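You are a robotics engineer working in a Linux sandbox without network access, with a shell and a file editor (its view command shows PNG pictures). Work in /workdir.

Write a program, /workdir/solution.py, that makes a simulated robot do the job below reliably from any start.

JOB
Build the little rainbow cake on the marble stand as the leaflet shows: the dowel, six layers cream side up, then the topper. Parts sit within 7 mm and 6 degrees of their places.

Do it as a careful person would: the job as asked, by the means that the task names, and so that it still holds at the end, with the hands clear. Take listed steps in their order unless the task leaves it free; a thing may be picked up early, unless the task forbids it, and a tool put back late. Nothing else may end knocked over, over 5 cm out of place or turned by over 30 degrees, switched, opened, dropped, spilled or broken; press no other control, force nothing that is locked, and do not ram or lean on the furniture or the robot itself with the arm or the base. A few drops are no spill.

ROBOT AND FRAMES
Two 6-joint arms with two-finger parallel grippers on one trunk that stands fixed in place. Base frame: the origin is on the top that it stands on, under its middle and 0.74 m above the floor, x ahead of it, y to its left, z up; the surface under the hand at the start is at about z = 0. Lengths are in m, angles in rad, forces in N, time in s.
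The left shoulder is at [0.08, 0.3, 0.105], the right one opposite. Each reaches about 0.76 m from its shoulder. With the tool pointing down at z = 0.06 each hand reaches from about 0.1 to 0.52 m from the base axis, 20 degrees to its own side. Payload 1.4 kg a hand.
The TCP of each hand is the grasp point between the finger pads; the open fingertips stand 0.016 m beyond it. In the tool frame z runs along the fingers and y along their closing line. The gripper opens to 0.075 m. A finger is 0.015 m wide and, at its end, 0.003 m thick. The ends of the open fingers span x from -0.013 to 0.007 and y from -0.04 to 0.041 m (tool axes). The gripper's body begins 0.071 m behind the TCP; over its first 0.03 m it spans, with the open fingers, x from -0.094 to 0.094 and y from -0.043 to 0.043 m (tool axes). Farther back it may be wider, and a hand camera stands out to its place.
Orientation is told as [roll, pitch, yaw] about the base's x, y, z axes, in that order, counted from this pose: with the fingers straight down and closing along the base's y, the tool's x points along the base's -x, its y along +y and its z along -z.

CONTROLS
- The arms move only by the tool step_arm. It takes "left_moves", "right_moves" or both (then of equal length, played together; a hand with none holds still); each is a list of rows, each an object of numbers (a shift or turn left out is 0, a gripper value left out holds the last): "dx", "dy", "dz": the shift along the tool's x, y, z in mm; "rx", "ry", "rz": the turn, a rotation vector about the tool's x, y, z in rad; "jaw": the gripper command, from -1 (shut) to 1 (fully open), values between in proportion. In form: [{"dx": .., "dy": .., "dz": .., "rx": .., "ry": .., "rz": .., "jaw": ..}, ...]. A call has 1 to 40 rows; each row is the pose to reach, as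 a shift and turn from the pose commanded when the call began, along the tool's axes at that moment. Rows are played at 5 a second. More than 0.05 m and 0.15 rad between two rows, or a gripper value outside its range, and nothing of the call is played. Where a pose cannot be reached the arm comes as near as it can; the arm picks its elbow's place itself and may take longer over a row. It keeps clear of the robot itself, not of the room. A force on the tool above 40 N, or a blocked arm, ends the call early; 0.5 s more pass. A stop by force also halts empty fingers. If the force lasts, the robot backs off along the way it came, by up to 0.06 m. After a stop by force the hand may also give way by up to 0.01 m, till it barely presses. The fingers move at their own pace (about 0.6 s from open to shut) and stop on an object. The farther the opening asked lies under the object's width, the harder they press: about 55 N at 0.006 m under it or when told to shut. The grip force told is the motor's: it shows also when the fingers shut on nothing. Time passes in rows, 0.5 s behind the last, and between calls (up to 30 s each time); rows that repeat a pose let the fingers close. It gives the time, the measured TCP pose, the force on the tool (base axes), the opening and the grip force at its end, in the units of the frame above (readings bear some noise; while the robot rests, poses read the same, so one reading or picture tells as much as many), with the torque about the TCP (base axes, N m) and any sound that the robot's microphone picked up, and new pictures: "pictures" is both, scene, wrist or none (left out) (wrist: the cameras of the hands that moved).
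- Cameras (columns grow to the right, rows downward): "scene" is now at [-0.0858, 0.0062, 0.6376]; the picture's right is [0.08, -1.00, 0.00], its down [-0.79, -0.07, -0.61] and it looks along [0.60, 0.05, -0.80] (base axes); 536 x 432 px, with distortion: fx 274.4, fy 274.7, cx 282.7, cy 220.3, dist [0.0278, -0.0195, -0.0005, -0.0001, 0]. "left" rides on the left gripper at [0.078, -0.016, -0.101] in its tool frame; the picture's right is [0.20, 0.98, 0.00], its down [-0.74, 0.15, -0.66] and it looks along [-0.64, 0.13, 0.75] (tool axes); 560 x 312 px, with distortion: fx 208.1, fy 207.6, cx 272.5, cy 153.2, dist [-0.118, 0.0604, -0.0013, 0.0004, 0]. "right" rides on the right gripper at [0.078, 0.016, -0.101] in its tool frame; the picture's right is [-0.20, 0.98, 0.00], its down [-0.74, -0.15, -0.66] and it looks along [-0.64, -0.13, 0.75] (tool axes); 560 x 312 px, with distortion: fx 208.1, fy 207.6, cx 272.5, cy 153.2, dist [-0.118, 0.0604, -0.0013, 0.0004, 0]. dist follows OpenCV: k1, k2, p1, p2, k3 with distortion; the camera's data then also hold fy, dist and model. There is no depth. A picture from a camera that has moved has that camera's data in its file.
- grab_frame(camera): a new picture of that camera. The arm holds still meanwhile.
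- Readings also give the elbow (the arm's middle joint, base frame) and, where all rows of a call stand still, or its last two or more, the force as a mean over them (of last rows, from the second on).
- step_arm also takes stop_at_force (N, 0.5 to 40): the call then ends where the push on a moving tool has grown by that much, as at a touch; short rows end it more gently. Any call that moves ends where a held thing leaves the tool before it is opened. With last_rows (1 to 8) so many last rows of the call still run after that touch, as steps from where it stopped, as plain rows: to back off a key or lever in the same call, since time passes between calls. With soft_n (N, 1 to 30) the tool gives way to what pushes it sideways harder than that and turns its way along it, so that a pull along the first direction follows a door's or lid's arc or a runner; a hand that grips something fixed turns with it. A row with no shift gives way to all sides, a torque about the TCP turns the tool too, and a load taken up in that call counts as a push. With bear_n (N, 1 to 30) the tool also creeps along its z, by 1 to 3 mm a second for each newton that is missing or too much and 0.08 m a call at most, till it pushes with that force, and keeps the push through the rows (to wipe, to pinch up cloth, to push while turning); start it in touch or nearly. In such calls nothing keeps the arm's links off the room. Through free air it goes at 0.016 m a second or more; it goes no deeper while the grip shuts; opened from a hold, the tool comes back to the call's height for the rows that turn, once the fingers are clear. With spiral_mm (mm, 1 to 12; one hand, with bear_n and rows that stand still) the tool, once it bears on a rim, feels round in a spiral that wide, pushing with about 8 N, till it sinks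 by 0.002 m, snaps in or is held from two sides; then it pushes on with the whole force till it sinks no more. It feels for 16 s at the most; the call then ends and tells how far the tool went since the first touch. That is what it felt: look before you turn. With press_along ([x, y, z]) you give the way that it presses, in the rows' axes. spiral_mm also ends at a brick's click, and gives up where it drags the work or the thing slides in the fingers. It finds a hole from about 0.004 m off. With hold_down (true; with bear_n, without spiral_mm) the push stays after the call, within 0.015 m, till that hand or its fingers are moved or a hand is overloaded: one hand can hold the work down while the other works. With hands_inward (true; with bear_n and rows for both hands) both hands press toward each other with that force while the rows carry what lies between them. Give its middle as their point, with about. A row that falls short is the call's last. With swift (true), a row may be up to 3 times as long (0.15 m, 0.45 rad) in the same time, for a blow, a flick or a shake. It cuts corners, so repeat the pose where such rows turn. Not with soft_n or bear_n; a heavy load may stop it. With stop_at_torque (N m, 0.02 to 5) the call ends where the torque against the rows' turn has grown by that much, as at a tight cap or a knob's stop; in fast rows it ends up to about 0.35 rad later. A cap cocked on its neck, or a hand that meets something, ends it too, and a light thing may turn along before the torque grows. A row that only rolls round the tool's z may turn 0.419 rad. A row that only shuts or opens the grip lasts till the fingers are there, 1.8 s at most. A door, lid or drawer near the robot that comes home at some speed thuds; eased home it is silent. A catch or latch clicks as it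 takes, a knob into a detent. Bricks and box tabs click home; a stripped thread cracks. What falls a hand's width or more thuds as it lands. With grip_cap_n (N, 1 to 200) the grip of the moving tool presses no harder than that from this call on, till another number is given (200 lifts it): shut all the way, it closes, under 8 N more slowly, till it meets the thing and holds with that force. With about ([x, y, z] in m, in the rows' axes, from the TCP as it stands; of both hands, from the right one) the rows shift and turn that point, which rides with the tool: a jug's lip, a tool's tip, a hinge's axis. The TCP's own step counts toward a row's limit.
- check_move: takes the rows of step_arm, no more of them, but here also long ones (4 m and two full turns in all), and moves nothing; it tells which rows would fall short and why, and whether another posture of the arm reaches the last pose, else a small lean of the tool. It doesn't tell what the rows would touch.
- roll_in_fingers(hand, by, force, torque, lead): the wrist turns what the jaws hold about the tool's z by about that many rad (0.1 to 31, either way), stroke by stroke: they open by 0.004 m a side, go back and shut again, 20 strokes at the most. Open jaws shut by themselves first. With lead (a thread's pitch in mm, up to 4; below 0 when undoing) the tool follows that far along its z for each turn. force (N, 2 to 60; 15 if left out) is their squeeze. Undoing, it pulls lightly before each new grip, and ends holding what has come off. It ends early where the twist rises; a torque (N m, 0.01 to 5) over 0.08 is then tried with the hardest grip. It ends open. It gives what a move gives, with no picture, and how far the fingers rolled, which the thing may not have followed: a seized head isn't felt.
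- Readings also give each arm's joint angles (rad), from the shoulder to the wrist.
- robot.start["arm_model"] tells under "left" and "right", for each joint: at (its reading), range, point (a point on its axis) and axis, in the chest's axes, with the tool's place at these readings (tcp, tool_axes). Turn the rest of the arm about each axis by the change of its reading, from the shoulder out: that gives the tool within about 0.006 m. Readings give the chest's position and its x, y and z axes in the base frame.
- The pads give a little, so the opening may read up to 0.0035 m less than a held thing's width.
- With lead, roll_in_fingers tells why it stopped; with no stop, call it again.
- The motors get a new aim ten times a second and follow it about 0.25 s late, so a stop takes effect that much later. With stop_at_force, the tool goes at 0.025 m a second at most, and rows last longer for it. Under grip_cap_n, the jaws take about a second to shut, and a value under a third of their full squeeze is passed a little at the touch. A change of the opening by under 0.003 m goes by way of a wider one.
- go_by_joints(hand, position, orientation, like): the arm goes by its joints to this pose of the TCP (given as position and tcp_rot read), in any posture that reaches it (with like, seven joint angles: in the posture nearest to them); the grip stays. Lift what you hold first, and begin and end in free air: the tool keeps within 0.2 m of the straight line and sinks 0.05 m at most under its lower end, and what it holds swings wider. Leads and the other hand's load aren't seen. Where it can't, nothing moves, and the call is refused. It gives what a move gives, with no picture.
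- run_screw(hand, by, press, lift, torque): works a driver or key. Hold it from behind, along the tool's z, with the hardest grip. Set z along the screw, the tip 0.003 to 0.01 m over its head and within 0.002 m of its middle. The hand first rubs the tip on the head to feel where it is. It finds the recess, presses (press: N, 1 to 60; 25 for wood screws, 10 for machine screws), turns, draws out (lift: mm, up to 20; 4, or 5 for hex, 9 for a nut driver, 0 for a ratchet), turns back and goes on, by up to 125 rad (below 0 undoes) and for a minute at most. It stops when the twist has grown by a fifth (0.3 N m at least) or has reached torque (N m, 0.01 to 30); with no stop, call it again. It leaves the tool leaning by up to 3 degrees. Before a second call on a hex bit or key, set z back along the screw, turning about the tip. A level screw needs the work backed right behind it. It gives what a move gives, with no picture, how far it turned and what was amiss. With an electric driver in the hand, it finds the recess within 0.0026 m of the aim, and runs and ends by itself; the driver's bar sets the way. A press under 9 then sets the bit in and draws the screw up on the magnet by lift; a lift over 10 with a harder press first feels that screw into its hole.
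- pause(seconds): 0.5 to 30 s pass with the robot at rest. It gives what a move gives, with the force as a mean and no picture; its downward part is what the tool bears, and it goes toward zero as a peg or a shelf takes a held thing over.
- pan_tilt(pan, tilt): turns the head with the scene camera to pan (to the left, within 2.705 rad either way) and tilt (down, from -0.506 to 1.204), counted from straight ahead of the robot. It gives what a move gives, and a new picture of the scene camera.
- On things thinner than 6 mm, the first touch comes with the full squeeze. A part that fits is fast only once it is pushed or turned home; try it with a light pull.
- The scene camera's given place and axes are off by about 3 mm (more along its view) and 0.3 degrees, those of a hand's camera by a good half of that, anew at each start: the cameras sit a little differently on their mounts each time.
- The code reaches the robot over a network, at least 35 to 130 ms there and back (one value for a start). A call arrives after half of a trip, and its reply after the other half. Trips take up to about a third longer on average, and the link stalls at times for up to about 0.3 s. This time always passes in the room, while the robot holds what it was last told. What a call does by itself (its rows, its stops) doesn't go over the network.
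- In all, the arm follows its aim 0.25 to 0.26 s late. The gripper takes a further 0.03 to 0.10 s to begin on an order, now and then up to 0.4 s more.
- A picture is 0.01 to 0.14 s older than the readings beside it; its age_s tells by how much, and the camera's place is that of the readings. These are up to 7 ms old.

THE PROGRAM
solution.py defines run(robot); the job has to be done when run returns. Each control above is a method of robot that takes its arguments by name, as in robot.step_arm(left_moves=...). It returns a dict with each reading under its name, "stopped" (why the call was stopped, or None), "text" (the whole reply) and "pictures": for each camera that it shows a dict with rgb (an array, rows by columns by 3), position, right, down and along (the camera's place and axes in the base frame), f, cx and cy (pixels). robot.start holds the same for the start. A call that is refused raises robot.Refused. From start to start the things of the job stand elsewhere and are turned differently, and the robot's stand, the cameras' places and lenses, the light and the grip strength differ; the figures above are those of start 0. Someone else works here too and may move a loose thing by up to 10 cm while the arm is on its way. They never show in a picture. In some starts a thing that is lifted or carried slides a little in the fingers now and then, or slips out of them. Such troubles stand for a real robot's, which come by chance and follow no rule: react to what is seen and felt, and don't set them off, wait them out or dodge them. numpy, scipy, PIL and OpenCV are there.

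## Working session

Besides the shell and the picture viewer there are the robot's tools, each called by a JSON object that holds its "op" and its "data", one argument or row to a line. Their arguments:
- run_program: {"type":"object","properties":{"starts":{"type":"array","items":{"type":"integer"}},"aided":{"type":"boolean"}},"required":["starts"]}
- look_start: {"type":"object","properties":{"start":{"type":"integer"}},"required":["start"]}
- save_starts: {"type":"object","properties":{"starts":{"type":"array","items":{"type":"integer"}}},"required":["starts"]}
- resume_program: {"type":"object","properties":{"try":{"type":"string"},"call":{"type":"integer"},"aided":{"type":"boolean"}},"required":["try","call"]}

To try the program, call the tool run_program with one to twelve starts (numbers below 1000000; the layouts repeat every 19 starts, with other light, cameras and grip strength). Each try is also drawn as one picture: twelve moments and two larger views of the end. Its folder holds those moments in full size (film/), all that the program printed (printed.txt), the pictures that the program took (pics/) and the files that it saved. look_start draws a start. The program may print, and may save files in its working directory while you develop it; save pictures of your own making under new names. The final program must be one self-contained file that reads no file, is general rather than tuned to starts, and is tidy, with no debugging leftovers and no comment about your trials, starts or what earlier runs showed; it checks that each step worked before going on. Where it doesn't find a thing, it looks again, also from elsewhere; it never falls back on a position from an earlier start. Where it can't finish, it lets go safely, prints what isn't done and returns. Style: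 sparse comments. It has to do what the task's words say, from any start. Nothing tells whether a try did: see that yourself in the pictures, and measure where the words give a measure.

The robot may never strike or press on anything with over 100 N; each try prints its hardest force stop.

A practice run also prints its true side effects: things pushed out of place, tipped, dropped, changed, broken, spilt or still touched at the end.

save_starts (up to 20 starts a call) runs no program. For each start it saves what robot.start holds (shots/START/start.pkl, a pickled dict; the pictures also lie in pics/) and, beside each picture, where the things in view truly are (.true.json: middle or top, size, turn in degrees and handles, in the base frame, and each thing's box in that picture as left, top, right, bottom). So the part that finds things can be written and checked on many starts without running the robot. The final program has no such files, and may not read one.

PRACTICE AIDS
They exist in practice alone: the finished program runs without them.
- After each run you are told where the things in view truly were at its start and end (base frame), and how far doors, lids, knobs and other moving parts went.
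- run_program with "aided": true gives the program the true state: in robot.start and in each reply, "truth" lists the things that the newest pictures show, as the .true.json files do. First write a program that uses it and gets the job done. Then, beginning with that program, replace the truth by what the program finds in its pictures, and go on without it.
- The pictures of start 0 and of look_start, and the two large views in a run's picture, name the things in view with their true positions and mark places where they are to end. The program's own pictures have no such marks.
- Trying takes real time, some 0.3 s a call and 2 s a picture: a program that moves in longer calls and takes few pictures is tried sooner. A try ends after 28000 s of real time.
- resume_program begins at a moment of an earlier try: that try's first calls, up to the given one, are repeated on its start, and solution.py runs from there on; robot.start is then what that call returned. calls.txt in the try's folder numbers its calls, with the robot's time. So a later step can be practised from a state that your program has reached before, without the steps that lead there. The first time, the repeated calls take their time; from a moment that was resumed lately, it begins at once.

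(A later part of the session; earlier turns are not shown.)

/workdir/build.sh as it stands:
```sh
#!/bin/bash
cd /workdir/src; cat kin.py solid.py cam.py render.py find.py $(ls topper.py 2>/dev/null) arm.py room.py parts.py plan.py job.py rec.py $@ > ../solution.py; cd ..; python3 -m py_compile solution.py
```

```bash
cd /workdir && ./build.sh && wc -l src/*.py solution.py && cat src/job.py
```

```text
   299 src/arm.py
    80 src/cam.py
    31 src/exp_base.py
    37 src/exp_drop.py
     5 src/exp_one.py
    21 src/exp_self.py
    13 src/exp_top.py
   332 src/find.py
   480 src/job.py
   156 src/kin.py
   143 src/parts.py
   144 src/plan.py
    62 src/rec.py
   253 src/render.py
    91 src/room.py
    29 src/solid.py
    87 src/topper.py
  2156 solution.py
  4419 total


PARKED = (-0.45, 0.25, 0.19, 0.5, 0.0)
LOOKOUTS = [(0.1, 0.2, 0.16, 0.3, 0.9), (0.6, 0.2, 0.15, 0.22, -0.6), (0.75, 0.24, 0.17, 0.55, 0.1)]


def posture(arm, inward, reach, z, lean, twist):
    """Joint angles for a pose told from the arm's foot, the same for both arms but mirrored."""
    sense = -np.sign(arm.chain.foot[1])
    p = np.r_[arm.chain.foot[:2], z] + turn(UP, sense * inward)[:, 0] * reach
    return arm.solve(pose(tool_axes(sense * (inward + twist), lean), p), 0.01)


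class Baker:
    def __init__(self, robot):
        self.rig = Rig(robot)
        self.arms, self.room = self.rig.arms, Room(self.rig)
        self.calibration = Calibration(self.arms)
        self.parts = [Dowel("dowel", 0), *(Layer(name, k) for k, name in enumerate(ORDER, 1)), Topper("topper", len(ORDER) + 1)]
        self.placed = 0
        self.marks, self.mouths, self.practised = {}, {}, set()
        self.busy = self.hold = self.width = self.grasp_cost = None

    def hindered(self, arm, goal, opening):
        other = self.rig.other(arm)
        return apart(arm.body(goal, opening), other.body(other.q)) < 0.025 or self.room.route(arm, goal, opening)[1] > 0.006

    def go(self, arm, goal, opening=None, insist=True):
        """Travel through free air; with insist, the other arm makes way if it has to."""
        if not reached(goal):
            raise Trouble("a pose is out of reach")
        if np.abs(goal - arm.aim).max() < 0.02 and abs((opening or arm.opening) - arm.opening) < 0.003:
            return
        other, widest = self.rig.other(arm), max(opening or 0, arm.opening)
        if insist and self.hindered(arm, goal, widest):
            self.go(other, posture(other, *PARKED), insist=False)
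        rows, lack = self.room.route(arm, goal, widest)
        if lack > 0:
            log('way', arm.side, len(rows), 'lack', mm(lack))
        if lack > 0.02:
            raise Trouble("there is no clear way")
        self.rig.move(arm, rows, goal, opening=opening)

    def park(self):
        for arm in sorted(self.arms, key=lambda arm: arm is self.busy):
            if arm.aim is not None and self.room.board:
                self.go(arm, posture(arm, *PARKED), insist=False)
            self.rig.anchor(arm, posture(arm, *PARKED))

    def mouth(self):
        return self.calibration.x[self.marks["mouth"]].copy()

    def note_cake(self, stand):
        things, self.room.stand = self.room.things, stand
        things["stand"] = Cylinder(pose(p=stand * [1, 1, 0]), STAND_R, STAND_TOP)
        if self.placed:
            things["dowel"] = Cylinder(pose(p=stand), 0.009, POLE)
            crown = (self.placed == len(self.parts)) * (TOPPER_H - PIN_L - LAYER_H)
            things["cake"] = Cylinder(pose(p=stand), LAYER_R, (self.placed - 1) * LAYER_H + crown)

    def note_part(self, part, T):
        middle = apply(T, part.middle)
        R = swing(T[:3, 2], UP) @ T[:3, :3] if T[2, 2] > np.cos(part.plumb) else T[:3, :3]
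        part.T = pose(R, middle - R @ part.middle)
        self.room.things[part.name] = part.solid()

    def note_layers(self, view, layers, gate):
        """Keep the loose layers as solids and as landmarks; one that lies farther off than gate has been moved."""
        sighted = []
        for name, found in layers.items():
            top, mark = apply(found.T, SPONGE_H * UP), self.marks.get(name)
            if name in ORDER[:max(self.placed - (self.hold is None), 0)] or found.match < 0.85 and mark:
                continue
            if mark is None or norm(top - self.calibration.x[mark]) > gate + 0.15 * norm(top - view.T[:3, 3]) ** 2:
                log('new place of', name, mm(found.p))
                level = 0.003 if -0.008 < self.room.off_board(top) < 0.04 or view.arm else 0.0007
                self.marks[name] = self.calibration.landmark(top, [0.006, 0.006, level])
                self.room.things[name] = Cylinder(found.T, LAYER_R, LAYER_H)
                if name in ORDER:
                    self.note_part(self.parts[1 + ORDER.index(name)], found.T)
            sighted.append((self.marks[name], top, True))
        if view.arm:
            self.calibration.add(view, sighted)

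    def covered(self, view, skip, more=()):
        """Mask of the things that are known."""
        hulls = [*more, *(solid.hull for name, solid in self.room.things.items() if name not in (*skip, "trunk", "leaflet"))]
        mask = np.any([masked(view, hull) for hull in hulls if apply(inv(view.T), hull)[:, 2].min() > 0.02], 0)
        return ndimage.binary_dilation(mask | view.robot, iterations=2)

    def take_stock(self, view):
        """Enter the furniture, the stand and the layers that a picture of the scene camera shows."""
        room, board, leaflet = self.room, find_board(view), find_leaflet(view)
        if board:
            room.board = Box(shifted(board.T, -0.05 * UP), BOARD_HALF + 0.05 * UP)
        if leaflet:
            room.things["leaflet"] = leaflet
        view.screen = self.rig.screen = room.things.get("leaflet")
        stand = room.board and find_stand(view, room)
        log('stock', board and (mm(board.p), round(board.match, 2)), leaflet and mm(leaflet.hull.mean(0)), stand and (mm(stand.p), round(stand.match, 2)))
        if stand and (room.stand is None or norm(stand.p - room.stand) > 0.015):
            self.note_cake(stand.p)
            self.marks["mouth"] = self.calibration.landmark(stand.p + (self.placed > 0) * POLE * UP, [0.007, 0.007, 0.0007])
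            self.practised.clear()
        if room.board and room.stand is not None:
            self.note_layers(view, find_layers(view, room, ([0.01, 0.01, 0.0005], 0.2)), -0.06)
            cloth = find_cloth(view, self.covered(view, ["cloth"]))
            if cloth:
                room.things["cloth"] = cloth
            return True

    def search(self, part, view):
        """Of the places that have proved empty, only the last one gets a second look."""
        found = part.search(view, self.room, self.covered(view, [part.name, "stand", "rest"], part.empty[:-1]))
        log('search', part.name, found and (mm(found.p), mm(found.axis)), truth(part))
        if found:
            self.note_part(part, found.T)
        return found

    def lookouts(self):
        """Pictures of the table from the head and then, once the arms are calibrated, from the hands."""
        self.park()
        for pan in (0.0, -0.5, 0.5):
            view = self.rig.overlook(pan)
            if self.take_stock(view):
                yield view
        if not self.room.board or self.room.stand is None:
            raise Trouble("the board with the stand is not to be seen")
        for arm, spec in itertools.product(self.arms, LOOKOUTS * bool(self.calibration.sightings)):
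            self.go(arm, posture(arm, *spec), NARROW)
            yield self.rig.look(arm)

    def survey(self, *wanted):
        """Look from one place after another till the wanted parts are found."""
        for view in self.lookouts():
            wanted = [part for part in wanted if not self.search(part, view)]
            if not wanted:
                return True

    def calibrate(self):
        views = {arm: [] for arm in self.arms}
        for spec in LOOKOUTS:
            paths = {arm: spaced(arm, [arm.aim, posture(arm, *spec)]) for arm in views}
            self.rig.play({arm: np.vstack([path, path[-1]]) for arm, path in paths.items()})
            for arm in views:
                views[arm].append(self.rig.look(arm))
        for arm in views:
            arm.find_mount(views[arm])
            for view in views[arm]:
                layers = find_layers(view, self.room)
                self.note_layers(view, {name: layers[name] for name in layers if name in self.marks}, 0.07)
        self.calibration.solve((200, 50, 20, 10, 5, 5))

    def inspect(self, arm, part):
        """Measure the part from close by."""
        view = self.rig.look(arm)
        layers = find_layers(view, self.room)
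        self.note_layers(view, layers, 0.016)
        self.calibration.solve()
        before, view.T = view.T, arm.tool() @ arm.mount
        found = Fit(view.T @ inv(before) @ layers[part.name].T) if part.name in layers else part.spot(view, part.T)
        log('spot', mm(view.T[:3, 3] - before[:3, 3]), found and (mm(found.p), mm(found.axis), round(found.match, 2)), 'was', mm(part.T[:3, 3]), truth(part))
        part.empty = [] if found else [*part.empty, part.solid().hull]
        if not found:
            raise Trouble("it is not where it was")
        self.note_part(part, found.T)

    def tell_ends(self, dowel):
        """Look along a fallen dowel to learn which end has the bore."""
        middle, axis = apply(dowel.T, dowel.middle), dowel.T[:3, 2]
        for arm in sorted(self.arms, key=lambda arm: -abs(unit(middle - arm.chain.foot) @ axis)):
            other = self.rig.other(arm)
            q = self.room.viewpoint(arm, middle, along(axis, [-0.07, 0.07]), other.body(other.q), across(axis), 0.6)
            if q is None:
                continue
            self.go(arm, q, NARROW)
            view = self.rig.look(arm)
            found = dowel.spot(view, dowel.T)
            facing = found and unit(view.T[:3, 3] - middle) @ found.axis
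            if found and abs(facing) > 0.3:
                flip = pose(turn(AHEAD, np.pi), DOWEL_L * UP)
                T = found.T if facing > 0 else found.T @ flip
                log('ends', arm.side, round(facing, 2), round(found.match, 2), round(bore_darkness(view, T), 2))
                return self.note_part(dowel, T if bore_darkness(view, T) > 0.22 else T @ flip)
        raise Trouble("its ends are not to be seen")

    def approach(self, part, planner):
        """Hover where the best grasp begins and measure the part from there; returns that grasp's index."""
        arm = None
        for reluctance in (0, 0.7, 1.5, 3, 6):
            option = planner.choose(arm, reluctance)
            if option.arm is None:
                raise Trouble("there is no way to grasp it")
            tool, opening = part.T @ part.grasps[option.index], gape(part.widths[option.index])
            change = part.backed(tool) - option.arm.tool()
            log('choose', part.name, option.arm.side, round(option.cost, 2), 'lean', round(part.lean[option.index], 2), 'width', mm([opening, part.grips[option.index]]), 'q', option.arm.solve(tool))
            if option.arm is arm and norm(change[:3, 3]) < 0.03 and np.abs(change).max() < 0.3:
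                if abs(arm.opening - opening) > 0.004:
                    self.rig.grip(arm, opening)
                return option.index
            arm = self.busy = option.arm
            other = self.rig.other(arm)
            if apart(other.body(other.q), arm.body(planner.stations(arm, tool), WIDE)) < 0.05:
                self.go(other, posture(other, *PARKED), insist=False)
            self.go(arm, arm.solve(part.backed(tool), 0.04), opening)
            self.inspect(arm, part)
        raise Trouble("it does not stay in one place")

    def pick(self, part, planner):
        index = self.approach(part, planner)
        rig, arm, grasp, width = self.rig, self.busy, part.grasps[index], part.grips[index]
        part.missed.append(part.T @ grasp)
        far, near = (part.backed(part.T @ grasp, share) for share in (0.7, 0.17))
        rows = np.vstack([line(arm, arm.tool(), far), line(arm, far, near)])
        for tolerance in (0.0033, 0.0037, 0.005):
            rig.settle(arm, shaken(np.vstack([rows, line(arm, arm.tool(rows[-1]), part.T @ grasp, 0.0025)])))
            view = rig.look(arm)
            found = part.spot(view, part.T) if part.number == 0 else part.track(view, part.T, 0.008)
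            moved = found and apply(found.T, part.middle) - apply(part.T, part.middle)
            if not found or norm(moved) > 0.014 or norm(found.axis - part.T[:3, 2]) > 0.35:
                log('at grasp', found and (mm(moved), mm(found.axis), round(found.match, 2)), truth(part))
                raise Trouble("it is not between the fingers")
            part.T = shifted(part.T, moved)
            off, rows = (inv(arm.tool()) @ part.T @ grasp)[:3, 3], [arm.q]
            log('at grasp', mm(found.p), mm(found.axis), round(found.match, 2), 'off', mm(off), 'lag', mm(arm.aim - arm.q), truth(part))
            if np.abs(off * [1.1, 0.8, 1]).max() < tolerance:
                break
        else:
            raise Trouble("the fingers do not get round it")
        if part.number == 0 and part.lies():
            self.lower(arm.tool(), 0.008)
        hold = shifted(inv(arm.tool()) @ part.T, -off[1] * LEFT)
        rig.grip(arm, 0)
        log('opening', mm(arm.opening), truth(part))
        if abs(arm.opening + 0.0013 - width) > 0.002 + 0.07 * width:
            raise Trouble("the fingers missed it")
        self.width, self.grasp_cost, part.missed = arm.opening, part.costs[index], []
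        self.note_hold(part, hold)
        self.room.things.pop(part.name, None)
        self.marks.pop(part.name, None)
        rig.glide(arm, shifted(arm.tool(), part.lift * UP), 0.006)

    def note_hold(self, part, hold):
        self.hold = hold
        self.busy.load = np.zeros((0, 3)) if hold is None else apply(hold, part.shape.hull)

    def lower(self, goal, most):
        """Slide down to the goal, and on by at most that much till the part bears; returns how far it stays above."""
        arm = self.busy
        for beyond in np.minimum(np.arange(0.005, most + 0.006, 0.007), most):
            rows = line(arm, arm.tool(), shifted(goal, -beyond * UP), 0.005)
            self.rig.move(arm, shaken(np.vstack([rows, [rows[-1]] * 4])))
            above = (arm.tool() - goal)[2, 3]
            log('lowered', mm((arm.tool() - goal)[:3, 3]), 'beyond', mm(beyond))
            if above + beyond > 0.0025:
                break
        return above

    def release(self, part):
        arm = self.busy
        T = arm.tool()
        self.rig.grip(arm, gape(self.width))
        self.note_hold(part, None)
        self.rig.glide(arm, part.backed(T), 0.01)

    def lay_down(self, part, T):
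        arm = self.busy
        log('lay down at', mm(T[:3, 3]), mm(T[:3, 2]))
        self.go(arm, arm.solve(shifted(T @ inv(self.hold), part.lift * UP), 0.04))
        self.lower(T @ inv(self.hold), 0.012)
        T = arm.tool() @ self.hold
        self.release(part)
        self.note_part(part, T)

    def sight(self, part, reach, first):
        """Where both hands' cameras show the held part and the mouth of its place, in the holding arm's frame.

        At first the mouth may lie outside the holding hand's picture; the third result tells whether both saw it.
        """
        arm, seen, mouths, views, sure = self.busy, [], [], [], True
        T = arm.tool() @ self.hold
        for a in (arm, self.rig.other(arm)):
            view = self.rig.look(a)
            found = part.track(view, shifted(T, self.mouths[a] - self.mouths[arm]), 0.014 if a is arm else reach + 0.004)
            if not found:
                raise Trouble(f"the {a.side} hand does not see it in the fingers")
            T, hull = found.T, apply(found.T, part.shape.hull)
            mouth = find_mouth(view, part.number, self.mouths[a], reach, ndimage.binary_dilation(masked(view, hull), iterations=3))
            if first and a is arm and not (mouth and view.project(mouth.p)[1] > 8):
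                mouth, sure = Fit(pose(p=self.mouths[a])), False
            if not mouth:
                raise Trouble(f"the {a.side} hand does not see its place")
            self.mouths[a] = mouth.p
            log('  ', a.side, 'held', mm(found.p), mm(found.axis), round(found.match, 2), 'mouth', mm(mouth.p), mm(mouth.axis), round(mouth.match, 2))
            seen.append(found), mouths.append(mouth), views.append(view)
        if part.number == 0 and seen[1].p[2] - mouths[1].p[2] > 0.018:
            seen[1] = Fit(slide_to_end(views[1], seen[1].T))
        rays, to = ([found.p - view.T[:3, 3] for found, view in zip(fits, views)] for fits in (mouths, seen))
        sides = np.vstack([across(np.array(rays)), np.cross(across(rays[1]), unit(rays[1]))])
        offset = np.linalg.solve(sides, (sides * [*to, to[1]]).sum(1))
        axis, before = unit(np.cross(*np.cross([found.axis for found in seen], rays))), (arm.tool() @ self.hold)[:3, 2]
        change = axis * np.sign(axis[2]) - before
        axis = before + change * max(0.5, 1 - 0.02 / norm(change))
        rise = np.cross(sides[0], unit(rays[0]))
        slid = rise @ (to[0] - offset)
        log('   resid', mm(slid))
        if abs(slid) > 0.015:
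            raise Trouble("the hands' cameras disagree on where it is")
        now = pose(swing(seen[0].axis, axis) @ seen[0].T[:3, :3], seen[0].p - slid / rise[2] * UP)
        self.note_hold(part, inv(arm.tool()) @ now)
        self.mouths[arm], self.views = now[:3, 3] - offset, views
        return now, self.mouths[arm], sure

    def in_line(self, part):
        """Whether both hands' cameras show the held part upright and in line with its place."""
        T = self.busy.tool() @ self.hold
        for arm in self.arms:
            view = self.rig.look(arm)
            found = part.track(view, shifted(T, self.mouths[arm] - self.mouths[self.busy]), 0.01)
            side = across(self.mouths[arm] - view.T[:3, 3])
            log('   in line', arm.side, found and (mm((found.p - self.mouths[arm]) @ side), mm(found.axis @ side), mm(found.p - self.mouths[arm])[2], round(found.match, 2)))
            if not found or abs((found.p - self.mouths[arm]) @ side) > 0.004 or abs(found.axis @ side) > 0.2:
                return False
        return True

    def engage(self, part):
        """Line the part up over the mouth and sink it a little way in, by the shoulder alone so that it keeps its line."""
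        rig, arm, sure = self.rig, self.busy, False
        for attempt in range(9):
            now, mouth, sure = self.sight(part, 0.01 if sure else 0.03, attempt == 0)
            offset, upright = now[:3, 3] - mouth, swing(now[:3, 2], UP) @ now[:3, :3]
            _, joints, axes = arm.chain.frames(arm.q)
            sink = np.cross(axes[1], now[:3, 3] - joints[1])
            miss = offset - sink * offset[2] / sink[2]
            log('offset', mm(offset), 'miss', mm(miss[:2]), 'axis', mm(now[:2, 2]), 'mouth', mm(mouth), truth(part), truth(self.parts[0]) if part.number else '')
            level = norm(now[:2, 2]) < 0.05 + 0.005 * attempt
            if sure and level and norm(miss) < 0.0012 + 0.0001 * attempt and offset[2] < NEAR + 0.009:
                before, q = arm.tool(), arm.aim.copy()
                q[1] = arm.q[1] + STICTION[1] + (offset[2] + 0.01) / -sink[2]
                rig.move(arm, np.linspace(arm.aim, q, 9)[1:], q)
                depth = mouth[2] - (arm.tool() @ self.hold)[2, 3]
                log('sunk to', mm(depth), 'lag', mm(arm.aim - arm.q))
                if depth > 0.0055 and self.in_line(part):
                    return pose(upright, mouth)
                rig.move(arm, np.linspace(arm.aim, arm.solve(shifted(before, 0.008 * UP), 0), 4)[1:])
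            goal = pose(upright, mouth + sink * NEAR / sink[2]) @ inv(self.hold)
            rig.settle(arm, shaken(line(arm, arm.tool(), goal)))
        raise Trouble("it will not go in")

    def place(self, part, planner, regrasp):
        """Put the held part in its place, or else lay it down for a better grasp."""
        rig, arm, watcher = self.rig, self.busy, self.rig.other(self.busy)
        grasps, widths = inv(self.hold)[None], np.array([self.width])
        direct = planner.seat(arm, grasps, widths)
        direct.cost += self.grasp_cost
        layover = planner.layover(arm, grasps, widths, np.zeros(1)) if regrasp or direct.cost > EASY else Option()
        log('seat cost', round(direct.cost, 2), 'layover', round(layover.cost, 2))
        if layover.cost < direct.cost + regrasp * HARD:
            return self.lay_down(part, layover.T)
        if np.isinf(direct.cost):
            raise Trouble("its place is out of reach")
        seat = direct.T
        down, over = part.reach_down(grasps[0]), shifted(seat, HOVER * UP)
        tools = shifted(seat, along(UP, [HOVER, -down / 2, -down]))
        busy = arm.body(arm.solve(np.vstack([tools, part.backed(tools[1:])]), -1), gape(self.width))
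        viewpoint = self.room.viewpoint(watcher, planner.mouth, part.watched, busy, planner.mouth - (seat @ arm.mount)[:3, 3], part.slope)
        if viewpoint is None:
            raise Trouble("the other hand has nowhere to watch from")
        if not self.hindered(watcher, viewpoint, watcher.opening):
            self.go(watcher, viewpoint, NARROW, insist=False)
        self.go(arm, arm.solve(over, 0.04))
        self.go(watcher, viewpoint, NARROW, insist=False)
        self.mouths = {a: planner.mouth for a in self.arms}
        if (arm, type(part)) in self.practised:
            rig.settle(arm, shaken(line(arm, arm.tool(), shifted(seat, (NEAR + 0.004) * UP))))
        T = self.engage(part)
        for view in self.views:
            self.calibration.add(view, [(self.marks["mouth"], self.mouths[view.arm], view.arm is arm)])
        down = part.reach_down(inv(self.hold))
        above = self.lower(shifted(T, -down * UP) @ inv(self.hold), 0.012 * (down >= part.depth))
        if down - above < min(0.014, down - 0.005):
            raise Trouble("it does not slide home")
        self.release(part)
        if not self.confirm(part):
            raise Trouble("it does not sit in its place")
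        self.practised.add((arm, type(part)))
        return True

    def confirm(self, part):
        for arm in (self.rig.other(self.busy), self.busy):
            view = self.rig.look(arm)
            miss = part.seat_miss(view, self.mouths[arm])
            log('confirm', arm.side, miss is not None and mm(miss), truth(part))
            if miss is not None and norm(np.cross(miss, unit(self.mouths[arm] - view.T[:3, 3]))) < 0.007:
                return True

    def get_clear(self, part):
        """Draw the busy hand back from whatever it is at."""
        arm = self.busy
        if self.hold is not None and arm.opening < 0.5 * self.width:
            self.note_hold(part, None)
        if self.hold is not None:
            lack = (self.mouth()[2] if self.mouths else BOARD + 0.03) + 0.03 - (arm.tool() @ self.hold)[2, 3]
            if lack > 0.01:
                self.rig.glide(arm, shifted(arm.tool(), lack * UP))
        elif arm and self.room.distance(arm, apply(arm.tool(), 0.01 * UP)) < 0.02:
            self.width = max(arm.opening, 0.01)
            self.release(part)

    def recover(self, part):
        """Get clear after a failed step and look round; tells whether the part is in its place after all."""
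        self.get_clear(part)
        if self.hold is None and self.mouths and self.confirm(part):
            self.park()
            return True
        self.mouths = {}
        if not self.survey(*[part] * (self.hold is None)):
            part.empty = []
            raise Trouble("it is nowhere to be seen")
        if self.hold is None and part.number == 0 and part.lies():
            self.tell_ends(part)

    def add(self, part):
        failed, misses = part.T is None, 0
        for whim in (0, 0, 0.25, -0.25, 0, 0.45, -0.45, 0.1, -0.1, 0.3, -0.3, 0):
            self.arms[0].whim = self.arms[1].whim = whim * failed
            try:
                if failed and self.recover(part):
                    return True
                failed, planner = False, Planner(self.room, part, self.mouth())
                if self.hold is None:
                    misses = 0
                    self.pick(part, planner)
                if self.place(part, planner, misses >= 2):
                    return True
            except Trouble as trouble:
                failed, misses = True, misses + 1
                print(f"{part.name}: {trouble}")
                log('TROUBLE', part.name, trouble, truth(part))
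                trouble_hook(self)

    def prepare(self):
        self.survey(self.parts[0], self.parts[-1])
        self.calibrate()

    def leave(self):
        """Put down what is still held and take the hands away."""
        if self.placed < len(self.parts) and self.busy:
            part = self.parts[self.placed]
            self.get_clear(part)
            if self.hold is not None:
                self.lay_down(part, Planner(self.room, part, self.mouth()).set_aside(self.busy, self.hold))
        self.park()

    def build(self):
        ready = self.room.stand is not None or persist(self.prepare)
        while ready and self.placed < len(self.parts) and self.add(self.parts[self.placed]):
            self.room.things.pop(self.parts[self.placed].name, None)
            self.placed, self.mouths = self.placed + 1, {}
            self.calibration.solve()
            if self.placed == 1:
                self.marks["mouth"] = self.calibration.landmark(self.mouth() + POLE * UP, [0.003, 0.003, 0.001])
            self.note_cake(self.mouth() - POLE * UP)
            checkpoint(self)
        persist(self.leave)
        left = [part.name for part in self.parts[self.placed:]]
        print("Not put in place: " + ", ".join(left) if left else "The cake is built.")


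def persist(step):
    for _ in range(3):
        try:
            step()
            return True
        except Trouble as trouble:
            print(trouble)


def run(robot):
    Baker(robot).build()
```

```bash
cd /workdir && cat src/rec.py src/exp_drop.py; cat build.sh lg.sh
```

```text
import pickle, traceback, time as _time
np.set_printoptions(precision=4, suppress=True, linewidth=200)
def mm(x): return (np.asarray(x, float) * 1000).round(1).tolist()
_LOG = open('log.txt', 'w')
_REC = None
def log(*a):
    print('[%d %.0fs]' % (_REC.n, _REC.t), *a, file=_LOG, flush=True)
class Recorder:
    def __init__(s, robot):
        global _REC
        s.robot, s.start, s.Refused, s.n, s.t = robot, robot.start, robot.Refused, 0, robot.start['t']
        s.f = open('rec.pkl', 'wb'); s.truth = {}; s.dump('start', {}, robot.start); _REC = s
    def dump(s, name, k, r):
        r = dict(r)
        for t in r.get('truth') or []: s.truth[t['name']] = t
        if r.get('pictures'):
            r['pictures'] = {c: {**p, 'rgb': cv2.imencode('.png', np.asarray(p['rgb']))[1]} for c, p in r['pictures'].items()}
        pickle.dump((name, k, r), s.f); s.f.flush()
    def __getattr__(s, name):
        def call(**k):
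            s.n += 1
            try: r = getattr(s.robot, name)(**k)
            except s.Refused as e:
                s.dump(name, k, {'refused': str(e)}); log('REFUSED', name, e); raise
            s.t = r.get('t', s.t); s.dump(name, k, r)
            odd = [l for l in r['text'].split('\n') if not l.startswith(('t:', 'left_', 'right_', 'chest', 'head', 'truth', 'pictures')) and 'joints allow' not in l and l != 'taken' and not l.startswith('stops so far')]
            if odd or r.get('stopped'): log('NOTE', name, r.get('stopped'), str(odd)[:400])
            return r
        return call
_run = run
def run(robot):
    t0 = _time.time()
    try:
        if robot.start['t'] > 1: resumed(Recorder(robot)).build()
        else: _run(Recorder(robot))
    except Exception: log(traceback.format_exc()); print(traceback.format_exc()[-600:])
    log('real', round(_time.time() - t0), 'cpu', round(_time.process_time()))
def truth(part):
    t = _REC.truth.get({'dowel': 'cake dowel', 'topper': 'rainbow topper'}.get(part.name, part.name + ' sponge layer'))
    return ('TRUE', [round(x * 1000) for x in t['centre']], t.get('tilt'), t.get('yaw')) if t else ''

import sys, types, glob
def _register():
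    m = sys.modules['sol'] = types.ModuleType('sol')
    for k, v in list(globals().items()):
        if isinstance(v, type) and v.__module__ in (Recorder.__module__, 'sol') and v is not Recorder: v.__module__ = 'sol'; setattr(m, k, v)
def checkpoint(b):
    _register(); robot = b.rig.robot; b.rig.robot = b.views = None
    pickle.dump((b, _REC.truth), open('state_%.1f.pkl' % _REC.t, 'wb')); b.rig.robot = robot
    log('CHECKPOINT')
def resumed(robot):
    _register()
    f = min(glob.glob('/workdir/runs/*/state_*.pkl'), key=lambda f: abs(float(f.split('state_')[1][:-4]) - robot.start['t']))
    log('resume', f); b, _REC.truth = pickle.load(open(f, 'rb')); b.rig.robot = robot
    return b

_TROUBLES = [0]; _MAXT = 5
def trouble_hook(b):
    _TROUBLES[0] += 1; checkpoint(b)
    if _TROUBLES[0] >= _MAXT: raise RuntimeError('too many troubles')

def _drop(self, part, tilt, height, which):
    planner = Planner(self.room, part, self.mouth()); self.pick(part, planner); arm = self.busy
    R = tipped(*grid(circle(24), [tilt], circle(24)))
    p = planner.free_places(arm)[which] if which < 2 else self.room.stand + [0, 0.02, 0]
    if which == 1: p = np.array([0.33, 0.13 * np.sign(arm.chain.foot[1]) + self.room.stand[1], BOARD])
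    q = arm.solve(pose(R, p + height * UP - times(R, part.middle)) @ inv(self.hold))
    cost = arm.strain(q); ok = np.isfinite(cost)
    cost[ok] += 100 * (self.room.room_for(arm.body(q[ok], WIDE), np.ones((1, 3))) < 0.012)
    log('drop', part.name, mm(p), cost.min())
    self.go(arm, q[cost.argmin()]); self.rig.grip(arm, gape(self.width)); self.note_hold(part, None)
    self.rig.glide(arm, shifted(arm.tool(), 0.06 * UP), 0.02)
def _build(self):
    for arm in self.arms: self.rig.anchor(arm, posture(arm, *PARKED))
    self.survey(self.parts[0], self.parts[-1]); self.calibrate()
    odd = self.room.stand[1] > 0
    _drop(self, self.parts[0], 0.5, 0.09, 1 if odd else 2)
    part = self.parts[4]; planner = Planner(self.room, part, self.mouth() + POLE * UP)
    flip = pose(turn(LEFT, np.pi), LAYER_H * UP); keep = Baker.note_part
    Baker.note_part = lambda s, p, T: keep(s, p, T @ flip if p is part else T)
    part.T = part.T @ flip; part.track = lambda view, T, reach: Fit(Layer.track(part, view, T @ flip, reach).T @ flip)
    try:
        self.pick(part, planner); Baker.note_part = keep; self.place(part, planner)
    except Trouble as t: log(t)
    del part.track; Baker.note_part = keep
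    self.park(); self.rig.overlook(0.0)
    for name in ('cake dowel', 'yellow sponge layer'):
        c = np.array(_REC.truth[name]['centre']); log(_REC.truth[name])
        for arm in self.arms:
            for beside in (AHEAD, LEFT)[:1 + (name == 'cake dowel')]:
                try:
                    other = self.rig.other(arm)
                    self.go(arm, self.room.viewpoint(arm, c, ring(0.06, 0, 6), other.body(other.q), beside, 0.62), NARROW); self.rig.look(arm)
                except Trouble as t: log(t)
            self.go(arm, posture(arm, *PARKED))
    checkpoint(self)
Baker.build = _build
#!/bin/bash
cd /workdir/src; cat kin.py solid.py cam.py render.py find.py $(ls topper.py 2>/dev/null) arm.py room.py parts.py plan.py job.py rec.py $@ > ../solution.py; cd ..; python3 -m py_compile solution.py
#!/bin/bash
sed 's/np\.[a-z]*[0-9]*//g; s/array//g; s/, /,/g' runs/$1*/log.txt | cut -c1-${2:-210}
```

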